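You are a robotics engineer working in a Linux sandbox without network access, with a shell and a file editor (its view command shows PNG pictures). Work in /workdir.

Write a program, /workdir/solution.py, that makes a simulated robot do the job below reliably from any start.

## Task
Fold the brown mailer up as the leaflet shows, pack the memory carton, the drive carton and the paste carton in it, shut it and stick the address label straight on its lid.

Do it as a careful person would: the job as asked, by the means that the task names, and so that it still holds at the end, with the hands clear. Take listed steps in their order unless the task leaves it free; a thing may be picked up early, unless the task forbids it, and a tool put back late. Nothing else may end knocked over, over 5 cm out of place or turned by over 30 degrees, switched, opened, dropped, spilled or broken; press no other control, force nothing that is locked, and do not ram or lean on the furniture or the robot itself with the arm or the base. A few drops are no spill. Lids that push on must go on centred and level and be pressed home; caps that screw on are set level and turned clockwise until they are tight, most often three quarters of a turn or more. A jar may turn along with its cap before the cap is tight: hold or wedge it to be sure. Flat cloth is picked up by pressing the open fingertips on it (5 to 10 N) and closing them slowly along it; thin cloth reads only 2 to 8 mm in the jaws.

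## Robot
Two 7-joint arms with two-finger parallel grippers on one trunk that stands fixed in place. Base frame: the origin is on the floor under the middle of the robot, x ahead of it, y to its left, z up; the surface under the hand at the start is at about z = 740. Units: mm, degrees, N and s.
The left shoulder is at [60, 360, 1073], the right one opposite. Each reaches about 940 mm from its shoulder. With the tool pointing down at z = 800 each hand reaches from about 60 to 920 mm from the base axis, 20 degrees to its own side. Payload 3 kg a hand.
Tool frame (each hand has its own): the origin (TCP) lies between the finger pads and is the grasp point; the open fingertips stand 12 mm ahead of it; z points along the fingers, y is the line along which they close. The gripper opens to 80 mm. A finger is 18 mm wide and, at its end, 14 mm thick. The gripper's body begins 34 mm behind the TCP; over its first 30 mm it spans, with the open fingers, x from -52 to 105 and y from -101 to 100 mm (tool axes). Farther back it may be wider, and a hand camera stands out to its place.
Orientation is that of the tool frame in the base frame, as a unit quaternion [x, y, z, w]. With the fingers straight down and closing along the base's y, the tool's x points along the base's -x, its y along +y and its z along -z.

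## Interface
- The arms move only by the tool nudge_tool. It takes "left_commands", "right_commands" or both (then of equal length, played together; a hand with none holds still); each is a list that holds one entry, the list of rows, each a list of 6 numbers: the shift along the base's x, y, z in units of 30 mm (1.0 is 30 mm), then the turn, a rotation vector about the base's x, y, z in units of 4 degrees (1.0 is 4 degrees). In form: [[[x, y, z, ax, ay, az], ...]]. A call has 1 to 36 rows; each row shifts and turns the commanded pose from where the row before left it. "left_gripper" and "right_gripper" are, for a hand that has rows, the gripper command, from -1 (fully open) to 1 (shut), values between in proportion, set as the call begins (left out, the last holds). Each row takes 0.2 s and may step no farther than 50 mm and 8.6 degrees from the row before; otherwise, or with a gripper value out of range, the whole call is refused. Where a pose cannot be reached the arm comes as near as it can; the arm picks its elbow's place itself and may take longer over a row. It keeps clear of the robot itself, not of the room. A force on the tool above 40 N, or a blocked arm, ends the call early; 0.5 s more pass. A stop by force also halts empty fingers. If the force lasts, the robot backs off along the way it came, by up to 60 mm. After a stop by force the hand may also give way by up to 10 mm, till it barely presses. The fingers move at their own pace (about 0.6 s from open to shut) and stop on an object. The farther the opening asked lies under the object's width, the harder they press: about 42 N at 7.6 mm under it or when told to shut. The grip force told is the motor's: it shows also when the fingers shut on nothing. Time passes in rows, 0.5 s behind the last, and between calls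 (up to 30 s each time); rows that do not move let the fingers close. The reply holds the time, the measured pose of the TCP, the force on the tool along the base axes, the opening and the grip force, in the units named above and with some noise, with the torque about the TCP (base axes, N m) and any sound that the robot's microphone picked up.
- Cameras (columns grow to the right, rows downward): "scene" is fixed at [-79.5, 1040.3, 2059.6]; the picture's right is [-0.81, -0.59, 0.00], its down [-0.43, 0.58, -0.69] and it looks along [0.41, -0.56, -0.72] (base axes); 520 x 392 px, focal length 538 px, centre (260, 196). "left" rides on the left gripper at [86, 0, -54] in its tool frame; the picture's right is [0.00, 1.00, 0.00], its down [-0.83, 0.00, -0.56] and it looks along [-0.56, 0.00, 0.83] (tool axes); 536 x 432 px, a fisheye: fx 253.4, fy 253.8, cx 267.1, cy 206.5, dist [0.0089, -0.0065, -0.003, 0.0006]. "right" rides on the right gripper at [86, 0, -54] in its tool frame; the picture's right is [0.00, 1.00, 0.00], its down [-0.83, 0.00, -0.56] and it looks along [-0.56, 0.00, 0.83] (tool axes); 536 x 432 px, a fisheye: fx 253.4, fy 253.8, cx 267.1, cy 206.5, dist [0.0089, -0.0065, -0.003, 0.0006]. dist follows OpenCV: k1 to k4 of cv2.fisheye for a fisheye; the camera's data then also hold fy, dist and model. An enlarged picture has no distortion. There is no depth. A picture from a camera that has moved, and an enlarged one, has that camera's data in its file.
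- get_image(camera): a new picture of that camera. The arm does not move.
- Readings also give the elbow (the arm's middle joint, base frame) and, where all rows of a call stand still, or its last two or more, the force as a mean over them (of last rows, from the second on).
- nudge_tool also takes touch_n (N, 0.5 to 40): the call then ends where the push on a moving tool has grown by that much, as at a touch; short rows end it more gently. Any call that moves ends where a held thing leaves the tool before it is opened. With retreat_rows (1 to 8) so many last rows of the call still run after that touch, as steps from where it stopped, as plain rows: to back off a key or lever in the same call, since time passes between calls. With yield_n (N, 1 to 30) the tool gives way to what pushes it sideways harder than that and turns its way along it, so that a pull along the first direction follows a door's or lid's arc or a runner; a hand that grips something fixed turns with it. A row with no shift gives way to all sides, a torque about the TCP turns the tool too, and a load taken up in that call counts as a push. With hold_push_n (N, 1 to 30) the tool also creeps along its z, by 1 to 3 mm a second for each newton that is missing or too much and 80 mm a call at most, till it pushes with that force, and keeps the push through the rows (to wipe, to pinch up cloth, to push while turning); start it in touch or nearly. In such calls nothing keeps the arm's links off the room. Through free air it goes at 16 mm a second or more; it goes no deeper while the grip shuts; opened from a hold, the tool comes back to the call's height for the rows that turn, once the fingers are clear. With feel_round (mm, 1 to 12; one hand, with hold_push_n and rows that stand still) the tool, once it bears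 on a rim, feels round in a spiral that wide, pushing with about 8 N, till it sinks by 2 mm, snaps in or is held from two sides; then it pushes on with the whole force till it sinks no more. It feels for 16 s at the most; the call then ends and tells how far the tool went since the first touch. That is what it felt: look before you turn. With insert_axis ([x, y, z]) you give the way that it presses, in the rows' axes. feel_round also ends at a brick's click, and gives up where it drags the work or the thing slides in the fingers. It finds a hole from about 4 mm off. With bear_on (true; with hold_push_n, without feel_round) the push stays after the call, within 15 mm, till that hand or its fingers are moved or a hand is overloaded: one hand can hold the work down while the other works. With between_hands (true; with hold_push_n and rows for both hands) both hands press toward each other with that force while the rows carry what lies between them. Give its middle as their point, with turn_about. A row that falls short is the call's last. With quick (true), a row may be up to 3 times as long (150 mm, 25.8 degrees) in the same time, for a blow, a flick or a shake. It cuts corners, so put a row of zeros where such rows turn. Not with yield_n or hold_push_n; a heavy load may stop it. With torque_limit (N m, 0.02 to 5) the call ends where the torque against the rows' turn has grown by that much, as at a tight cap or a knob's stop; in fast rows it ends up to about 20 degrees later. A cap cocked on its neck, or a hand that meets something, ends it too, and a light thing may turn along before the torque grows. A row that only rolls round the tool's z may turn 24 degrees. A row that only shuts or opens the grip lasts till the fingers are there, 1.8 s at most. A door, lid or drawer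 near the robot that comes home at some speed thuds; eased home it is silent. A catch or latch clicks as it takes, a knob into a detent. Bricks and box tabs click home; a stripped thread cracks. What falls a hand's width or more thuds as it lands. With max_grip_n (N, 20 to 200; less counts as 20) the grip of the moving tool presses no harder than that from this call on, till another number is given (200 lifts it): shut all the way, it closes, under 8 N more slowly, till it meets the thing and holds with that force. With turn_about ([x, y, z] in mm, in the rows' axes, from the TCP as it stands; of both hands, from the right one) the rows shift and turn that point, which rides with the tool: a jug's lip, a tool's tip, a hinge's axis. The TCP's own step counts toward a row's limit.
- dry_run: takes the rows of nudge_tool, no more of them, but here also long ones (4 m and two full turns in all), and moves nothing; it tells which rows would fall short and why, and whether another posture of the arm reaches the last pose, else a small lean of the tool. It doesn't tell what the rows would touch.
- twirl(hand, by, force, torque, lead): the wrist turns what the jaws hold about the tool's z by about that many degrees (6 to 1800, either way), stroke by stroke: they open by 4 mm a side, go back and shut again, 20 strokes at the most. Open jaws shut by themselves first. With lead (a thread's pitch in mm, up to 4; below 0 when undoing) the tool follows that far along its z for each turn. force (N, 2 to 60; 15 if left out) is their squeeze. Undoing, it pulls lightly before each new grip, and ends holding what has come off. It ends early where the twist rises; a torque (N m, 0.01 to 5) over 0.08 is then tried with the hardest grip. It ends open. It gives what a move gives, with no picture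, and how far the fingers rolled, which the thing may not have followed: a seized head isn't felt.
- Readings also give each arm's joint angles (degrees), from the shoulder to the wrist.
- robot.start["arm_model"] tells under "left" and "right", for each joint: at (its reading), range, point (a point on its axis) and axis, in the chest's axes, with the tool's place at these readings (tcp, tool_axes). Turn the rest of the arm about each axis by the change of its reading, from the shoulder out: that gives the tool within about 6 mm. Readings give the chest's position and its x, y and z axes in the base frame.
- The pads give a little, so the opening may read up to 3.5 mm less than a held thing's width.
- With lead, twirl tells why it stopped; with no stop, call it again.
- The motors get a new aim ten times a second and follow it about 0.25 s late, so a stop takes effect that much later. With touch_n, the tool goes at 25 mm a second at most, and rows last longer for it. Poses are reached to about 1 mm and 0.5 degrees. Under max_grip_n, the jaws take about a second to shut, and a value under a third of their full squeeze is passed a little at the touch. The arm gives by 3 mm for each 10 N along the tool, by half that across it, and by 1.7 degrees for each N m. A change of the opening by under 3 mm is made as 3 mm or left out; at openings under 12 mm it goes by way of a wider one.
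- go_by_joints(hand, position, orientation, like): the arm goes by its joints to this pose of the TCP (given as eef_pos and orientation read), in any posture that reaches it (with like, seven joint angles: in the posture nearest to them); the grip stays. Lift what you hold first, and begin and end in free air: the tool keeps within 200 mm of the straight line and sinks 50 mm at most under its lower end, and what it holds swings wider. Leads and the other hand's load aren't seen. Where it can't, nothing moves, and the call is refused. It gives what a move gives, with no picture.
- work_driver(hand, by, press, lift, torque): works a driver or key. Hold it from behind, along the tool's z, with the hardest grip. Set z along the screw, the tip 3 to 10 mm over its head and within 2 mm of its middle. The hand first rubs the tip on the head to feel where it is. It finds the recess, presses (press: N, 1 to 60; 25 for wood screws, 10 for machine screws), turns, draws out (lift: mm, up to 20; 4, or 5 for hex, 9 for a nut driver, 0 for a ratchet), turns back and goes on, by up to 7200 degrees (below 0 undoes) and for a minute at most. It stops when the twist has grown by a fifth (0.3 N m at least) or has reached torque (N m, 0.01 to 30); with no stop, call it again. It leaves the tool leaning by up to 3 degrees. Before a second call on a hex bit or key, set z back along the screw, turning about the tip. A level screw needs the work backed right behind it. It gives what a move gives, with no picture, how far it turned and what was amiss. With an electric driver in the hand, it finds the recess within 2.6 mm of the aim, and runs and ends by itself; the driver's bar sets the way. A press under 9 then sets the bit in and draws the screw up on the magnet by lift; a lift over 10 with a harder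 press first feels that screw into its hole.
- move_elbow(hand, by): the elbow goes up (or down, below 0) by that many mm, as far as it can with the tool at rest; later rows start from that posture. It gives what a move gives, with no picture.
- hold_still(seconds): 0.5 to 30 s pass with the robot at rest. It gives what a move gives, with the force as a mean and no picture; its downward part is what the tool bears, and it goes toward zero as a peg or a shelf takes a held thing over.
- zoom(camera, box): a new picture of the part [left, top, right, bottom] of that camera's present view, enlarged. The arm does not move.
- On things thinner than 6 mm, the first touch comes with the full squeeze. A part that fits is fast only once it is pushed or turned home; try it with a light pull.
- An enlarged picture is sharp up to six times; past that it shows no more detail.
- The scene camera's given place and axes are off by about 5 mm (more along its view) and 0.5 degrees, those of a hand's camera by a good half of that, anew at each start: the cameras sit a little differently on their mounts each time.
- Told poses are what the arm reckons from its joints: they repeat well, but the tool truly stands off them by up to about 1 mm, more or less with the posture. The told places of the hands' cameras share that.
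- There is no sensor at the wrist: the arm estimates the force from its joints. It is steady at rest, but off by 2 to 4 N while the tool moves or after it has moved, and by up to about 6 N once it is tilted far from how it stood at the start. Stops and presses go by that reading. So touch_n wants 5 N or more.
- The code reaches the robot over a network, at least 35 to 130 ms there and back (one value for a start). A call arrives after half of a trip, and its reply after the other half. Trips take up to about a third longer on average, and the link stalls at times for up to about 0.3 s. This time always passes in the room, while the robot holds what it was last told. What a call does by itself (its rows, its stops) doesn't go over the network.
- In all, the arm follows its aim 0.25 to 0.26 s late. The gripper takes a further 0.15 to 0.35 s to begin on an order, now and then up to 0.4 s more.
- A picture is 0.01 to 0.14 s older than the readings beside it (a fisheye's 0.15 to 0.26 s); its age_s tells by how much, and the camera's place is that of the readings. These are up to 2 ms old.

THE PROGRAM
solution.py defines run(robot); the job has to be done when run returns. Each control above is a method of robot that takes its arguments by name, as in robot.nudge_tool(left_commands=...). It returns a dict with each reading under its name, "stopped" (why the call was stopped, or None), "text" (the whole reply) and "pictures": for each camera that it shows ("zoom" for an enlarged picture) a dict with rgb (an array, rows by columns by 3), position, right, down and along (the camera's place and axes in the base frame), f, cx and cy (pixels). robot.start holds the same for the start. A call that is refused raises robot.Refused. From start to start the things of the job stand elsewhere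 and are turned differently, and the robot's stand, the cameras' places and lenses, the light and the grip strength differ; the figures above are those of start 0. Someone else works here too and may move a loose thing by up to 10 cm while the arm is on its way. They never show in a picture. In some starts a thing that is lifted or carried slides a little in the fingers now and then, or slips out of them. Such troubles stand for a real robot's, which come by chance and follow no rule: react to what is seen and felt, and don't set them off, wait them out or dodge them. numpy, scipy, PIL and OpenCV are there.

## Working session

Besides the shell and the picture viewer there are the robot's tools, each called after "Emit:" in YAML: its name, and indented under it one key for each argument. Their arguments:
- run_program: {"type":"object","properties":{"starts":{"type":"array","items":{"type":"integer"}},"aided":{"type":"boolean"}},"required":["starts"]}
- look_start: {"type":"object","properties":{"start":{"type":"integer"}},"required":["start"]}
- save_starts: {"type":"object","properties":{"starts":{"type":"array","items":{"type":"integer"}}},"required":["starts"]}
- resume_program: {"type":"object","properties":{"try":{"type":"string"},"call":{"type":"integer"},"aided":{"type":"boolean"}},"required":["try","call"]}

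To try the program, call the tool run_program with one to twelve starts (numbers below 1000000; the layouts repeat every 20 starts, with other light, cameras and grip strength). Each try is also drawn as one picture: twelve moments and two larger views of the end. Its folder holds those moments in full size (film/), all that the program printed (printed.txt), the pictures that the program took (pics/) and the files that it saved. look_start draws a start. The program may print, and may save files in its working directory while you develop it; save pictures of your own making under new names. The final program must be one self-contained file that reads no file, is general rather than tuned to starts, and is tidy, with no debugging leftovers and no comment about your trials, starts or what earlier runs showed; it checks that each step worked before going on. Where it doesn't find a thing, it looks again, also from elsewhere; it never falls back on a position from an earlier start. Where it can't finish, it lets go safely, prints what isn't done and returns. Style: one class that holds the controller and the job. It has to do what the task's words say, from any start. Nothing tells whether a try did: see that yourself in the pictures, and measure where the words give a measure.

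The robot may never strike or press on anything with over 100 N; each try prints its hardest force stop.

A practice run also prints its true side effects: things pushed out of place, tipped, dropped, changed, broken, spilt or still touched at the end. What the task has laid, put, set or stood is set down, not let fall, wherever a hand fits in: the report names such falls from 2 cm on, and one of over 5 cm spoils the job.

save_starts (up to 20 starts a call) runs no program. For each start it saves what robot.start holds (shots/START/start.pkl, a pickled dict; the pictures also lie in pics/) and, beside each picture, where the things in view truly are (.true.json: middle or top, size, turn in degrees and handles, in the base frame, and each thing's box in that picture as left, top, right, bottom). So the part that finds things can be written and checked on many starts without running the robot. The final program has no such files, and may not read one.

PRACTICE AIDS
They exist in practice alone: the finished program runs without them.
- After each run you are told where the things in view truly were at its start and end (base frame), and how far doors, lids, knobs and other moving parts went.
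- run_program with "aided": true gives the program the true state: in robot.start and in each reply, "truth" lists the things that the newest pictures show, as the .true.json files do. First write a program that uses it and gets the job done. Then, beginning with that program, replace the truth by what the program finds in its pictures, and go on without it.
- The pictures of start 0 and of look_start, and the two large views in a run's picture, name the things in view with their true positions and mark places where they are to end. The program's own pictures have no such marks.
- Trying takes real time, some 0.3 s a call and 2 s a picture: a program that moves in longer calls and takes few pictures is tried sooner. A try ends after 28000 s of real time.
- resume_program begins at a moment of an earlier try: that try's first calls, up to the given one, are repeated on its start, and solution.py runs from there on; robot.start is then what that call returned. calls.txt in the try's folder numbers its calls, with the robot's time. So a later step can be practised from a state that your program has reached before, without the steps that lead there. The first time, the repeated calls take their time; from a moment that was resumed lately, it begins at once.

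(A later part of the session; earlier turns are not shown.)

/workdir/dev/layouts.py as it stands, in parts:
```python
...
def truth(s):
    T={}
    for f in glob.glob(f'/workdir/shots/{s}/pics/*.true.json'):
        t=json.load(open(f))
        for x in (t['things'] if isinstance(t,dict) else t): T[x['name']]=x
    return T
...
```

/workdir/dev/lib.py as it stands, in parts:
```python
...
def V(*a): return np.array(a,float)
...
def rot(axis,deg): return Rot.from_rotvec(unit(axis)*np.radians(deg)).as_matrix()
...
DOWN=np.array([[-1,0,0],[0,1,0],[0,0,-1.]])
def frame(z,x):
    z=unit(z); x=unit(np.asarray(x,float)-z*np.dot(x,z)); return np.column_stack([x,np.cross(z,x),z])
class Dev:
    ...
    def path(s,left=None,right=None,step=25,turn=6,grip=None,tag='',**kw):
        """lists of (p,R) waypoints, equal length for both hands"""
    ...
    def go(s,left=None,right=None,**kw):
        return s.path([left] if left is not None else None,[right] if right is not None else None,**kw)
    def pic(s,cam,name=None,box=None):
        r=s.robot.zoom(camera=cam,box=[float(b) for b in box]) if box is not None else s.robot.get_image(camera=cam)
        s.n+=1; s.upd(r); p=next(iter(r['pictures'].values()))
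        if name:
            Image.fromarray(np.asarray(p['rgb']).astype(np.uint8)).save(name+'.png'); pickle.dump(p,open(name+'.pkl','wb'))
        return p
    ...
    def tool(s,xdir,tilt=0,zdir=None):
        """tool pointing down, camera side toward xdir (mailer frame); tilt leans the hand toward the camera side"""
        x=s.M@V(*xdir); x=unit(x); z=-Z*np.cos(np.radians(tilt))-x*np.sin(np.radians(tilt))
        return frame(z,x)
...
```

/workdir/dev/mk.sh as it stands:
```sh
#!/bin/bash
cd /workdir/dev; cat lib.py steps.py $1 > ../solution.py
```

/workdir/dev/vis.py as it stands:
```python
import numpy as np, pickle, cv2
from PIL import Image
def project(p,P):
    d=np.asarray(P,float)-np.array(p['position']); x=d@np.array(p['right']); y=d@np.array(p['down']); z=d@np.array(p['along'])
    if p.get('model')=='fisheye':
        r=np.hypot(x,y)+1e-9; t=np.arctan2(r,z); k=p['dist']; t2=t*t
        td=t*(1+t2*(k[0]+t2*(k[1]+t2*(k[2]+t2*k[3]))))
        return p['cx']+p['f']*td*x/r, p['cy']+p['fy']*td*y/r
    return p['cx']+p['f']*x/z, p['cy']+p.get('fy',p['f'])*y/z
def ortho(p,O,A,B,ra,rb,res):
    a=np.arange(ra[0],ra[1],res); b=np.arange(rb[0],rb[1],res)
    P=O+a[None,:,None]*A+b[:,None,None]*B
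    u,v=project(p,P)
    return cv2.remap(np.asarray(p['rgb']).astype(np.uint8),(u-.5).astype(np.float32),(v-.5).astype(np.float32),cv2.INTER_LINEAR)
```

View /tmp/z.png

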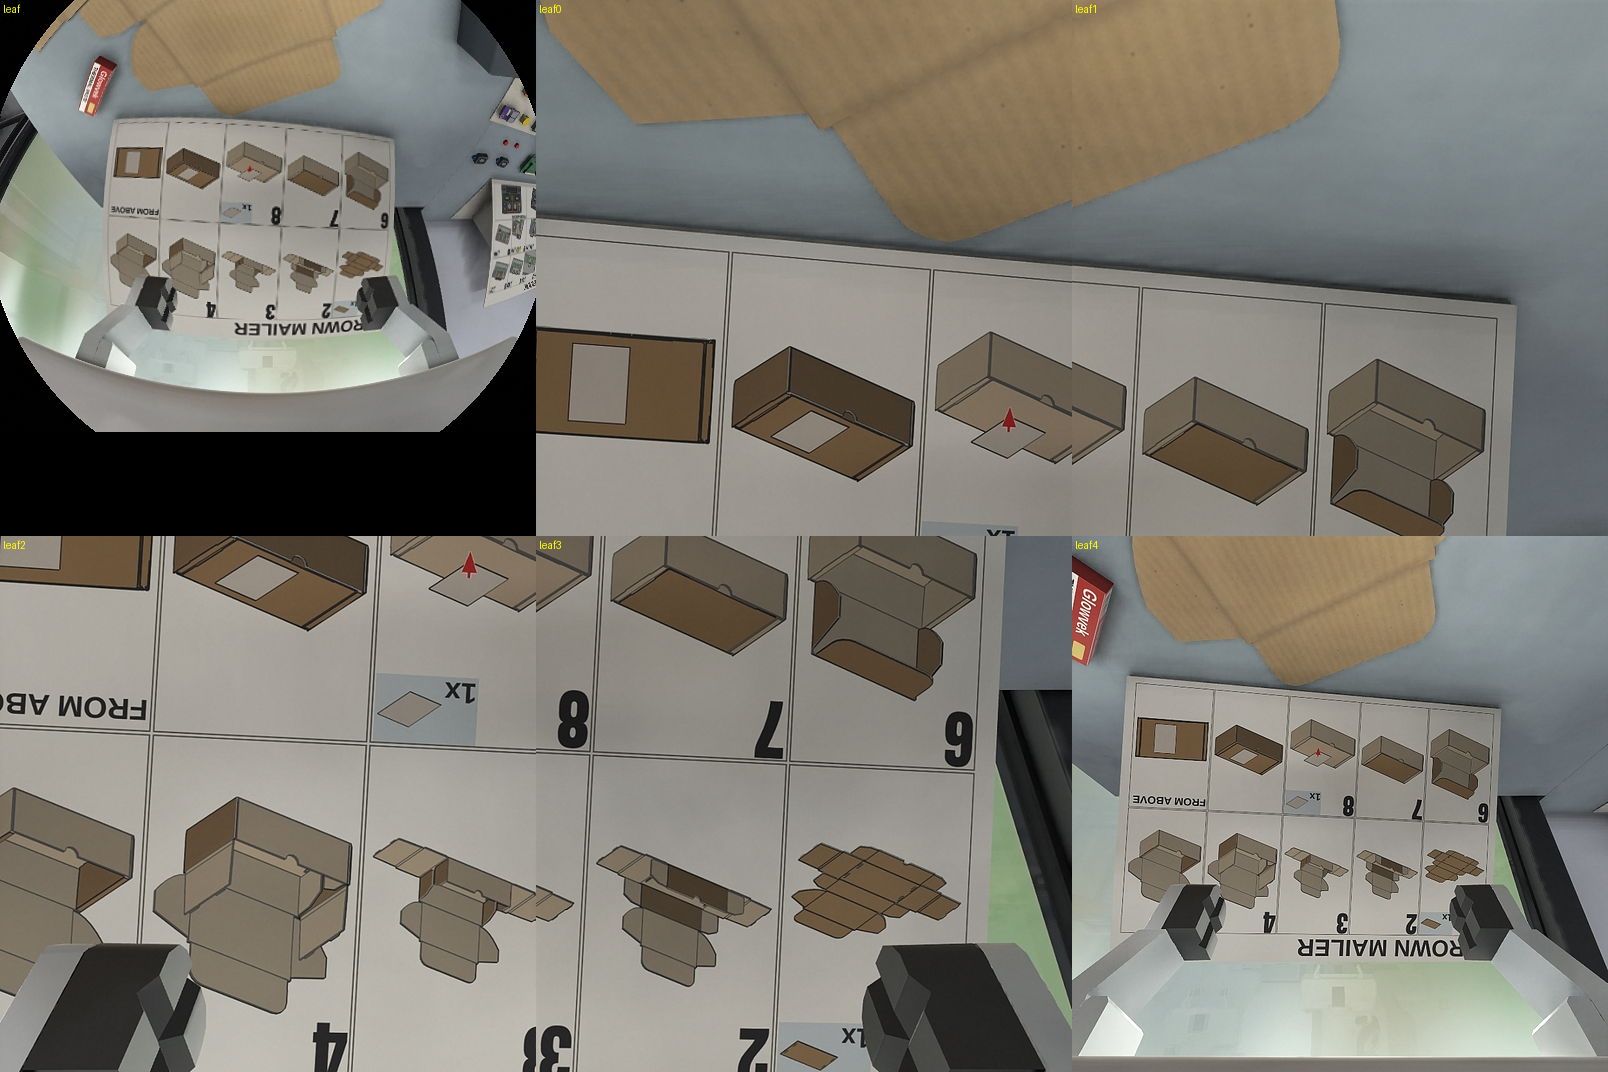

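```bash
cd /workdir; grep -il "drag\|slide" dev/e*.py dev/steps*.py; grep -h "drag\|slide" runs/*/printed.txt | head -20; python3 - <<'E'
import sys,pickle,numpy as np
sys.path.insert(0,'dev')
from layouts import truth
for s in range(20):
    T=truth(s); m=T['brown mailer']; st=pickle.load(open(f'shots/{s}/start.pkl','rb'))
    f=lambda n:(*[int(c) for c in T[n]['centre']],int(T[n]['yaw'])) if n in T else None
    print(s,f('brown mailer'),'lab',f('address label'),'m',f('memory carton'),'d',f('drive carton'),'p',f('paste carton'),[int(x) for x in st['left_eef_pos']],[int(x) for x in st['right_eef_pos']])
print(sorted({n for s in range(20) for n in truth(s) if 'brown' not in n}))
E
```

```text
dev/e25.py
[4] slide [40.  0.  0.] 0 t7 r(5.0,-0.9,15.0) F(-1,0,1) w80 j-23,28  | M [429, 93, 741] -80 t0 stopped in row 6 (right hand): the force on the tool passed its limit  
[5] slide [0. 0. 0.] -10 t10 r(7.4,4.8,14.9) F(-1,-2,8) w80 j-20,28  | M [429, 95, 741] -80 t0  
[6] slide [0. 0. 0.] 10 t12 r(5.8,2.5,15.0) F(1,4,14) w80 j-22,28  | M [429, 94, 741] -80 t0  
[11] slide [0. 0. 0.] -12 t19 l(14.5,134.6,15.4) F(-2,2,2) w80 j-6,4 r(-15.3,-134.0,14.9) F(2,0,3) w80 j-23,17  | M [428, 94, 741] -84 t0 stopped in row 8 (left hand): the force on the tool passed its limit a 
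[12] slide [-30.   0.   0.] 12 t21 l(-2.8,137.6,15.1) F(-2,0,0) w80 j-4,2 r(-14.8,-132.6,14.9) F(1,1,-1) w80 j-24,18  | M [423, 94, 742] -82 t0 stopped in row 7 (left hand): the force on the tool passed its limit a 
    {"left joints allow a turn about the tool's z of": [290.0, -40.0], 'arm_model': {'left': {'at': [18.95, -5.73, 4.86, 139.1, 0.68, 46.6, 23.3], 'range': [[-164.0, 164.0], [-99.0, 99.0], [-164.0, 164.0], [6.0, 174.0], [-164.0, 164.0], [-33.0, 179.0], [-209.0, 119.0]], 'point': [[60.0, 360.0, 0.0], [60.0, 360.0, 0.0], [30.1, 370.2, 314.4], [105.2, 337.1, 322.6], [413.2, 203.3, 118.8], [413.2, 203.3, 118.8], [494.0, 168.5, 11.8]], 'axis': [[0.0, 0.0, -1.0], [0.3247, 0.9458, 0.0], [0.0945, -0.0324, -0.995], [0.4032, 0.9151, 0.0085], [-0.6673, 0.2877, 0.687], [0.3957, 0.9184, -0.0002], [-0.0001, 0.0002, 1.0]], 'slides': [False, False, False, False, False, False, False], 'tcp': [494.0, 168.4, -88.2], 'tool_axes': [[-1.0, 0.0002, -0.0001], [0.0002, 1.0, -0.0002], [0.0001, -0.0002, -1.0]]}, 'right': {'at': [9.91, -10.12, 5.31, 131.68, 1.12, 58.48, 14.61], 'range': [[-164.0, 164.0], [-99.0, 99.0], [-164.0, 164.0], [6.0, 174.0], [-164.0, 164.0], [-33.0, 179.0], [-209.0, 119.0]], 'point': [[60.0, -360.0, 0.0], [60.0, -360.0, 0.0], [5.3, -369.6, 311.1], [83.7, -348.1, 325.5], [441.6, -253.5, 194.5], [441.6, -253.5, 194.5], [526.7, -231.4, 87.4]], 'axis': [[0.0, 0.0, 1.0], [-0.172, 0.9851, 0.0], [-0.1731, -0.0302, 0.9844], [-0.2611, 0.9652, -0.0163], [0.8243, 0.2141, -0.524], [-0.2512, 0.9679, 0.0003], [-0.0015, -0.0001, -1.0]], 'slides': [False, False, False, False, False, False, False], 'tcp': [526.5, -231.4, -12.6], 'tool_axes': [[-1.0, 0.0011, 0.0015], [0.0011, 1.0, -0.0001], [-0.0015, -0.0001, -1.0]]}}} 
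0 (460, 103, 741, -86) lab (608, 363, 815, -102) m (522, -199, 748, -25) d (653, -192, 748, -8) p (651, -65, 748, -176) [550, 254, 1072] [615, -239, 1054]
1 (388, 141, 741, -93) lab (647, 338, 815, -105) m (341, -175, 748, 82) d (653, -170, 748, 151) p (535, -92, 748, 70) [524, 268, 1060] [516, -207, 1033]
2 (508, 29, 741, -102) lab (668, 284, 815, -120) m (393, -290, 748, 100) d (588, -252, 748, -115) p (729, -265, 748, 0) [582, 137, 996] [560, -391, 1046]
3 (383, 79, 741, -120) lab (485, 377, 815, -118) m (406, -164, 748, 23) d (551, -176, 748, 10) p (672, -208, 748, 113) [487, 186, 985] [609, -184, 1018]
4 (518, 129, 741, -94) lab (687, 331, 815, -97) m (495, -195, 748, 144) d (592, -245, 748, -99) p (736, -165, 748, -42) [580, 272, 1002] [522, -170, 1085]
5 (457, 1, 741, -67) lab (501, 359, 815, -75) m (296, -202, 748, -76) d (434, -274, 748, 169) p (679, -125, 748, -44) [653, 156, 1049] [516, -278, 1075]
6 (476, -10, 741, -68) lab (718, 268, 815, -119) m (768, -293, 748, 95) d (445, -287, 748, 15) p (672, -197, 748, 24) [513, 160, 1084] [604, -336, 1059]
7 (535, 128, 741, -87) lab (766, 372, 815, -107) m (494, -183, 748, -119) d (813, -50, 748, -76) p (672, -113, 748, -36) [513, 250, 1077] [506, -180, 1061]
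8 (343, -110, 741, -91) lab (511, 262, 815, -87) m (429, -339, 748, -124) d (545, -325, 748, -30) p (668, -336, 748, -167) [530, 93, 1081] [365, -372, 1072]
9 (430, 127, 741, -62) lab (578, 374, 815, -55) m (373, -178, 748, -18) d (498, -169, 748, 161) p (661, -81, 748, -126) [616, 297, 1030] [603, -230, 978]
10 (411, 53, 741, -72) lab (618, 322, 815, -56) m (357, -206, 748, -11) d (680, -171, 748, 90) p (574, -221, 748, 108) [520, 212, 1079] [608, -318, 1061]
11 (428, 93, 741, -80) lab (685, 341, 815, -119) m (384, -212, 748, 17) d (577, -258, 748, 14) p (723, -181, 748, 47) [493, 168, 984] [526, -231, 1060]
12 (427, 105, 741, -89) lab (652, 345, 815, -95) m (746, -101, 748, 152) d (558, -110, 748, 0) p (341, -124, 748, -93) [589, 312, 1083] [651, -159, 1047]
13 (568, -68, 741, 40) lab (672, 257, 815, -122) m (489, -288, 748, 101) d (744, -249, 748, 70) p (612, -288, 748, 154) [679, 127, 989] [487, -266, 1009]
14 (451, 35, 741, -82) lab (600, 312, 815, -72) m (798, -246, 748, 85) d (484, -247, 748, 158) p (646, -228, 748, -40) [594, 163, 1067] [560, -319, 1008]
15 (480, 71, 741, -92) lab (633, 307, 815, -69) m (440, -234, 748, -49) d (635, -231, 748, -8) p (648, -135, 748, -16) [488, 181, 1040] [514, -291, 982]
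16 (463, 51, 741, -79) lab (669, 344, 815, -53) m (415, -177, 748, 100) d (813, -157, 748, -129) p (641, -157, 748, -15) [474, 248, 991] [598, -239, 1060]
17 (495, -38, 741, -78) lab (676, 228, 815, -126) m (369, -293, 748, -94) d (476, -337, 748, -151) p (663, -260, 748, 66) [657, 132, 1051] [430, -314, 984]
18 (388, 242, 741, -88) lab (629, 455, 815, -110) m (350, -108, 748, 171) d (519, -49, 748, -63) p (612, -5, 748, -55) [519, 406, 1064] [479, -76, 1049]
19 (566, 58, 741, -104) lab (757, 285, 815, -72) m (468, -249, 748, 46) d (658, -222, 748, -10) p (816, -218, 748, 65) [586, 206, 1009] [591, -329, 1028]
['address label', 'drive carton', 'label feeder', 'leaflet', 'memory carton', 'paste carton']
```

```bash
cd /workdir; cat runs/060_start11/printed.txt | cut -c1-230 | head -70
```

```text
flat [427.7  92.9 740. ] 10.402880576088176
[4] pin t6 l(60.8,43.0,17.1) F(-0,-1,23) w80 j64,4  | M [428, 93, 741] -80 t0  
dz0.4 e0.8,-0.1 F9 r-0.7
[10] lift t16 r(-118.0,-23.3,58.9) F(-7,-4,4) w0 j-19,21 FW=43 | M [429, 93, 741] -79 t0  
[15] pin t21 l(120.6,46.2,17.2) F(-0,-1,21) w80 j49,11 FW=16 | M [428, 93, 742] -79 t0  
[18] lift2 t27 r(-110.6,-79.6,63.4) F(-5,-0,2) w0 j-18,17 BW=6 FW=45 | M [430, 93, 748] -79 t6  
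[20] press t33 r(-20.1,-82.9,39.7) F(-13,-6,19) w0 j-13,14 FW=148 RFE=-23 | M [432, 91, 741] -77 t0  
[22] free t38 r(-110.5,-80.7,92.2) F(1,1,-1) w0 j-10,18 FW=87 RFE=-14 | M [432, 92, 742] -77 t0  
[27] front t43 r(-61.3,-64.7,59.5) F(0,-0,0) w3 j1,3 FW=86 RFE=-14 | M [431, 90, 742] -78 t0  
[28] moved t45 r(-27.7,-79.5,60.0) F(-2,2,2) w3 j4,2 FW=86 LFE=-14 RFE=-14 | M [480, 71, 742] -90 t0  
est 480.3 74.4 -90.1
[32] nip t52 l(-51.4,72.4,51.4) F(-1,1,-1) w20 j54,6 FW=86 LFE=151 RFE=-14 | M [480, 71, 742] -90 t0  
[34] rest t58 l(-58.4,111.8,101.8) F(-1,2,-1) w50 j38,17 FW=86 LFE=87 RFE=-14 | M [480, 71, 742] -90 t0  
[42] front t68 l(-59.6,65.8,58.3) F(-1,2,-1) w3 j68,7 FW=86 LFE=87 RFE=-14 | M [481, 72, 742] -90 t0  
[46] nip t76 r(-52.2,-71.7,53.5) F(1,-0,3) w20 j13,6 FW=86 LFE=87 RFE=158 | M [481, 72, 742] -90 t0  
[48] rest t81 r(-59.2,-111.4,102.7) F(2,1,-0) w50 j17,15 FW=86 LFE=87 RFE=90 | M [481, 72, 742] -90 t0  
[57] pin t92 r(100.2,-59.0,15.9) F(-2,-0,23) w80 j4,24 FW=86 RFE=90 | M [481, 72, 742] -90 t0  
dz0.4 e1.0,-0.6 F9 r-2.8
[65] lift t105 l(87.0,138.5,50.2) F(-2,6,4) w0 j4,23 LBE=45 | M [482, 71, 742] -90 t0  
[69] lift2 t112 l(86.1,123.9,51.5) F(-2,1,-2) w0 j5,23 LBE=66 LFE=87 | M [482, 71, 742] -90 t0  
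[70] arc t114 l(85.8,69.6,35.1) F(-0,1,1) w0 j12,20 LBE=148 LFE=87 | M [482, 71, 742] -90 t0  
[72] free t119 l(85.2,131.4,78.3) F(-1,-1,-2) w0 j7,25 LBE=84 LFE=87 | M [482, 71, 742] -90 t0  
[80] pin t129 l(135.1,60.2,16.0) F(-1,-0,21) w80 j13,23 LBE=84 LFE=87 | M [481, 71, 742] -90 t0  
dz0.2 e-0.0,0.4 F9 r3.4
[87] lift t140 r(86.0,-144.5,50.0) F(-2,-6,5) w0 j-7,28 LBE=84 RBE=45 RFE=90 | M [481, 73, 742] -90 t0  
[91] lift2 t147 r(86.5,-130.3,51.5) F(-0,-2,3) w0 j-6,29 LBE=84 RBE=66 RFE=90 | M [481, 73, 742] -90 t0  
[92] arc t150 r(85.1,-69.1,35.3) F(2,-0,3) w0 j-3,25 LBE=84 RBE=152 RFE=90 | M [481, 73, 742] -90 t0  
[94] free t155 r(85.2,-131.2,78.2) F(-1,2,-1) w0 j-4,29 LBE=84 RBE=86 RFE=90 | M [481, 73, 742] -90 t0  
dz0.1 e-0.4,-0.0 F9 r3.6
[102] lift t167 r(190.7,-141.0,54.8) F(3,-7,4) w0 j-7,40 LBE=84 LFE=87 RBE=86 RLW=45 | M [482, 73, 742] -90 t0  
[106] lift2 t173 r(190.8,-125.3,55.5) F(-0,-1,-0) w0 j-7,41 LBE=84 LFE=87 RBE=86 RLW=66 | M [482, 73, 742] -90 t0  
[107] arc t174 r(191.0,-85.8,61.6) F(1,-2,1) w0 j-3,38 LBE=84 LFE=87 RBE=86 RLW=109 | M [482, 73, 742] -90 t0  
[109] free t179 r(191.3,-145.2,74.4) F(1,1,1) w0 j-8,42 LBE=84 LFE=87 RBE=86 RLW=59 | M [482, 73, 742] -90 t0  
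  !! 112 left err 2.9 0.4 
[114] pin t186 l(1.5,200.2,15.4) F(1,-3,23) w80 j17,8 LBE=84 LFE=87 RBE=86 RLW=59 | M [482, 73, 742] -90 t0  
[119] grasp t193 r(190.3,-111.5,43.3) F(-1,-3,1) w3 j36,30 LBE=84 LFE=87 RBE=86 RLW=62 | M [482, 73, 742] -90 t0  
[120] carry t198 r(48.2,-136.5,136.6) F(5,-6,2) w3 j31,24 LBE=84 LFE=87 L=8 RBE=86 RFE=90 | M [479, 73, 742] -90 t1  
[122] down t204 r(136.2,-131.9,110.6) F(-1,-3,1) w3 j56,-2 BW=43 LBE=84 LFE=87 L=2 RBE=86 RLW=24 | M [481, 73, 743] -90 t1  
[123] rest t206 r(136.7,-131.2,110.8) F(1,-3,1) w76 j56,-3 BW=42 LBE=84 LFE=87 RBE=86 RLW=24 | M [481, 73, 742] -90 t0  
[124] at corner t209 r(179.0,-84.9,117.1) F(2,-2,2) w76 j23,64 BW=42 LBE=84 LFE=87 RBE=86 RLW=24 | M [481, 73, 742] -90 t0  
[125] corner t211 r(178.6,-84.9,117.0) F(0,-1,1) w3 j23,64 BW=42 LBE=84 LFE=87 RBE=86 | M [481, 73, 742] -90 t0  
[126] up t213 r(44.4,-85.7,169.2) F(2,-2,0) w3 j27,0 LBE=84 LFE=87 L=9 RBE=86 RLW=2 | M [481, 73, 742] -90 t0  
[127] seated t215 r(44.4,-85.1,169.2) F(0,-2,9) w3 j27,0 LBE=84 LFE=87 L=10 RBE=86 RLW=2 | M [481, 73, 742] -90 t0  
[129] unpinned t216 l(-2.2,201.1,54.1) F(-0,1,-1) w80 j16,14 LBE=84 LFE=87 L=10 RBE=86 RLW=2 | M [481, 73, 742] -90 t0  
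dz0.0 e-0.2,0.1 F4 r-3.6
[136] lift t228 l(-0.8,228.8,59.9) F(-2,5,1) w0 j24,16 LBE=84 LFE=87 LIW=27 LWT=16 L=11 RBE=86 RLW=3 | M [482, 70, 741] -89 t0  
[140] lift2 t235 l(0.1,219.9,64.7) F(-1,2,-1) w0 j22,17 LBE=84 LFE=87 LIW=36 LOW=3 LWT=17 L=10 RBE=86 RLW=3 | M [482, 71, 741] -89 t0  
[141] arc t237 l(0.2,161.6,69.7) F(-3,2,-1) w0 j20,19 LBE=84 LFE=87 LIW=97 LWT=15 L=10 RBE=86 RLW=3 | M [482, 71, 741] -89 t0  
[143] free t240 l(0.4,235.4,85.1) F(-1,1,-1) w0 j16,20 LBE=84 LFE=87 LIW=51 LWT=5 L=10 RBE=86 RLW=3 | M [482, 72, 741] -89 t0  
[145] insert t243 l(-0.2,194.0,53.6) F(-1,0,-0) w45 j84,23 LBE=84 LFE=87 LIW=51 LWT=5 L=10 RBE=86 RLW=3 | M [482, 72, 741] -89 t0  
[147] grasp t246 l(-0.1,194.0,53.7) F(-1,-2,0) w3 j84,24 LBE=84 LFE=87 LIW=58 LWT=6 L=10 RBE=86 RLW=3 | M [482, 73, 741] -89 t0  
[148] carry50 t248 l(-0.1,137.8,112.0) F(-1,1,-2) w3 j-4,19 LBE=84 LFE=87 LIW=46 LLW=-2 LOW=47 LWT=6 L=11 RBE=86 RLW=3 | M [482, 73, 742] -89 t0  
[149] carry t250 l(-0.8,75.2,125.2) F(-4,4,5) w3 j-11,39 BW=85 LBE=89 LFE=89 LIW=30 LOW=85 LWT=3 L=12 RLW=3 | M [480, 71, 741] -90 t0  
[153] rest t259 l(-0.4,136.4,159.7) F(-1,-0,-1) w58 j-20,26 LBE=84 LFE=87 LIW=44 LOW=45 LWT=3 L=12 RBE=86 RLW=2 | M [480, 72, 741] -90 t0  
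CALL 153
[155] s1 t264 l(-6.3,138.2,67.6) F(-3,3,1) w59 j5,-1 LBE=85 LFE=87 LIW=86 LOW=59 LWT=10 L=11 RBE=86 RLW=2 | M [480, 72, 741] -90 t0  
[156] s2 t265 l(-5.5,93.1,77.1) F(-0,0,0) w58 j12,-6 FW=86 LBE=89 LFE=89 LIW=78 LOW=86 LWT=9 L=11 RLW=3 | M [480, 72, 741] -90 t0  
[157] s3 t267 l(-6.1,73.2,71.4) F(-1,0,0) w58 j-43,4 FW=86 LBE=89 LFE=89 LIW=93 LOW=89 LWT=12 L=11 RLW=3 | M [481, 73, 741] -89 t0  
[158] s5 t268 l(-5.8,78.9,50.2) F(-1,-2,1) w39 j-64,18 FW=86 LBE=89 LFE=89 LIW=127 LOW=88 LWT=13 L=11 RLW=4 | M [481, 71, 741] -89 t0  
[159] s6 t270 l(-5.7,86.1,47.7) F(-1,-4,-1) w25 j-67,20 FW=86 LBE=90 LFE=90 LIW=138 LOW=90 LWT=16 L=10 RLW=3 | M [481, 73, 741] -90 t0  
[160] pinch t271 l(-5.7,94.6,46.9) F(-1,-1,0) w10 j-68,20 FW=86 LBE=90 LFE=90 LIW=126 LOW=90 LWT=50 L=10 RLW=3 | M [481, 75, 742] -90 t0  

[161] open30 t273 l(-5.8,84.7,45.4) F(-1,2,-1) w30 j-71,23 FW=86 LBE=89 LFE=89 LIW=116 LOW=89 LWT=36 L=10 RLW=3 | M [481, 74, 742] -90 t0  
[162] palm t276 l(-5.8,84.1,42.9) F(-1,2,16) w31 j-72,24 FW=86 LBE=89 LFE=89 LIW=108 LOW=89 LWT=46 L=10 RLW=3 | M [481, 74, 741] -90 t0  
  STOP 163 stopped in row 2 (left hand): the held thing left the tool; the commanded pose is now the measured one
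[163] ease t277 l(-6.1,84.9,44.3) F(-1,-1,-1) w30 j-74,25 FW=86 LBE=89 LFE=89 LIW=116 LOW=89 LWT=38 L=10 RLW=3 | M [481, 73, 742] -90 t0 stopped in row 2 (left hand): the held thing left the tool; the comman 
[164] pinch2 t279 l(-6.2,94.7,45.5) F(-1,-1,-1) w9 j-78,28 FW=86 LBE=90 LFE=90 LIW=124 LOW=90 LWT=54 L=9 RLW=2 | M [481, 75, 742] -90 t1  

[166] up t282 l(-6.1,94.2,115.6) F(-0,-0,-1) w40 j-58,29 FW=86 LBE=85 LFE=87 LIW=74 LOW=50 LWT=26 L=10 RLW=2 | M [481, 76, 743] -90 t1  
[167] look t282 l(-6.1,94.2,115.6) F(-0,-0,-1) w40 j-58,29 FW=86 LBE=85 LFE=87 LIW=74 LOW=50 LWT=26 L=10 RLW=2 | M [481, 76, 743] -90 t1  
```

```bash
cd /workdir; python3 - <<'E'
import sys,pickle,numpy as np
sys.path.insert(0,'dev')
from layouts import truth
for s in range(20):
    T=truth(s); m=T['brown mailer']
    print(s,m['centre'][:2],{k:v for k,v in T.get('leaflet',{}).items() if k not in('box','name')})
E
cat runs/071_start11/printed.txt | tail -12 | cut -c1-250
```

```text
0 [460.0, 103.0] {}
1 [388.0, 141.0] {}
2 [508.0, 29.0] {}
3 [383.0, 79.0] {}
4 [518.0, 129.0] {}
5 [457.0, 1.0] {'centre': [859.0, 75.0, 873.0], 'size': [420.0, 193.0, 265.0], 'yaw': -96.0, 'tilt': 0, 'foot_top_z': [740.0, 1005.0]}
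6 [476.0, -10.0] {}
7 [535.0, 128.0] {}
8 [343.0, -110.0] {}
9 [430.0, 127.0] {}
10 [411.0, 53.0] {}
11 [428.0, 93.0] {}
12 [427.0, 105.0] {}
13 [568.0, -68.0] {}
14 [451.0, 35.0] {}
15 [480.0, 71.0] {}
16 [463.0, 51.0] {}
17 [495.0, -38.0] {}
18 [388.0, 242.0] {}
19 [566.0, 58.0] {}
[23] up t574 l(-79.3,181.5,169.0) F(-2,0,0) w14 j-128,19 BW=91 FW=89 LIW=90 LOW=90 LWT=89 L=92 RFE=90 RIW=90 RLW=89 ROW=90 RWT=89 TF=88 | M [475, 73, 741] -89 t0  
  !! 24 right err 4.9 0.1 
l8 [  6. -18.  69.] -90.0 2 [807.0, 811.0]
[28] dab t580 r(30.9,-18.1,82.9) F(-2,-3,10) w0 j33,40 BW=91 FW=89 LIW=90 LLW=89 LOW=90 LWT=89 L=92 RFE=90 RIW=90 RLW=89 ROW=90 RWT=89 TF=88 | M [475, 73, 742] -89 t0  
  !! 29 right err 4.1 0.2 
[31] dab t585 r(1.5,-17.2,81.6) F(0,2,9) w0 j33,37 BW=91 FW=89 LIW=90 LLW=89 LOW=90 LWT=89 L=92 RFE=90 RIW=90 RLW=89 ROW=90 RWT=89 TF=88 | M [476, 73, 741] -89 t0  
  !! 32 right err 3.5 0.1 
[34] dab t589 r(-26.9,-18.0,80.2) F(-4,-3,12) w0 j33,35 BW=91 FW=89 LIW=90 LLW=89 LOW=90 LWT=89 L=92 RFE=90 RIW=90 RLW=89 ROW=90 RWT=89 TF=88 | M [475, 73, 741] -89 t0  
  !! 35 right err 3.2 0.3 
[36] done t591 r(-27.3,-18.7,196.6) F(0,-0,-0) w0 j18,46 BW=91 FW=89 LIW=90 LLW=89 LOW=90 LWT=89 L=92 RFE=90 RIW=90 RLW=89 ROW=90 RWT=89 TF=88 | M [475, 73, 741] -89 t0  
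l9 [  6. -18.  69.] -90.0 2 [807.0, 811.0]
{'name': 'address label', 'centre': [481.0, 55.0, 809.0], 'size': [60.0, 85.0, 0.0], 'yaw': -90.0, 'tilt': 2, 'foot_top_z': [807.0, 811.0]}
```

```bash
cd /workdir; cat > dev/e35.py <<'E'
def run(robot):
    d=Dev(robot); d.O=V(0,0,740); d.M=np.eye(3); out=[]
    def snap(h,name):
        p=d.pic(h); Image.fromarray(np.asarray(p['rgb']).astype(np.uint8)).save(name+'.png')
        out.append((name,h,{k:v for k,v in p.items() if k!='rgb'},{k:v for k,v in d.r.items() if k.startswith(('left','right'))}))
    d.go((V(480,200,1080),d.tool((-1,0,0),-15)),(V(480,-200,1080),d.tool((-1,0,0),-15)),step=48,turn=8.5); snap(L,'a_l'); snap(Rr,'a_r')
    c=V(*d.T['brown mailer']['centre'][:2],0)
    d.go((c+V(50,170,990),d.tool((0,1,0))),(c+V(50,-170,990),d.tool((0,-1,0))),step=48,turn=8.5); snap(L,'b_l'); snap(Rr,'b_r')
    d.go((c+V(130,150,960),d.tool((1,1,0))),(c+V(130,-150,960),d.tool((1,-1,0))),step=48,turn=8.5); snap(L,'c_l'); snap(Rr,'c_r')
    l=d.T['address label']; a=np.radians(l['yaw']+90); f=V(np.cos(a),np.sin(a),0)
    d.go((V(*l['centre'])+V(0,0,110),d.tool(-f)),(V(480,-250,960),DOWN),step=48,turn=8.5); snap(L,'label')
    d.go((V(450,400,1050),DOWN),step=48,turn=8.5)
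    for n in ('memory','drive','paste'):
        t=d.T[n+' carton']; a=np.radians(t['yaw']); x=V(np.cos(a),np.sin(a),0)
        if x@V(-1,-.6,0)<0: x=-x
        try: d.go(right=(V(min(t['centre'][0],790),t['centre'][1],830),frame(-Z,x)@rot(Y,-5)),step=48,turn=8.5)
        except SystemExit: pass
        snap(Rr,n)
    pickle.dump((out,d.T),open('data.pkl','wb'))
E
bash dev/mk.sh e35.py
```

```text
(no output)
```

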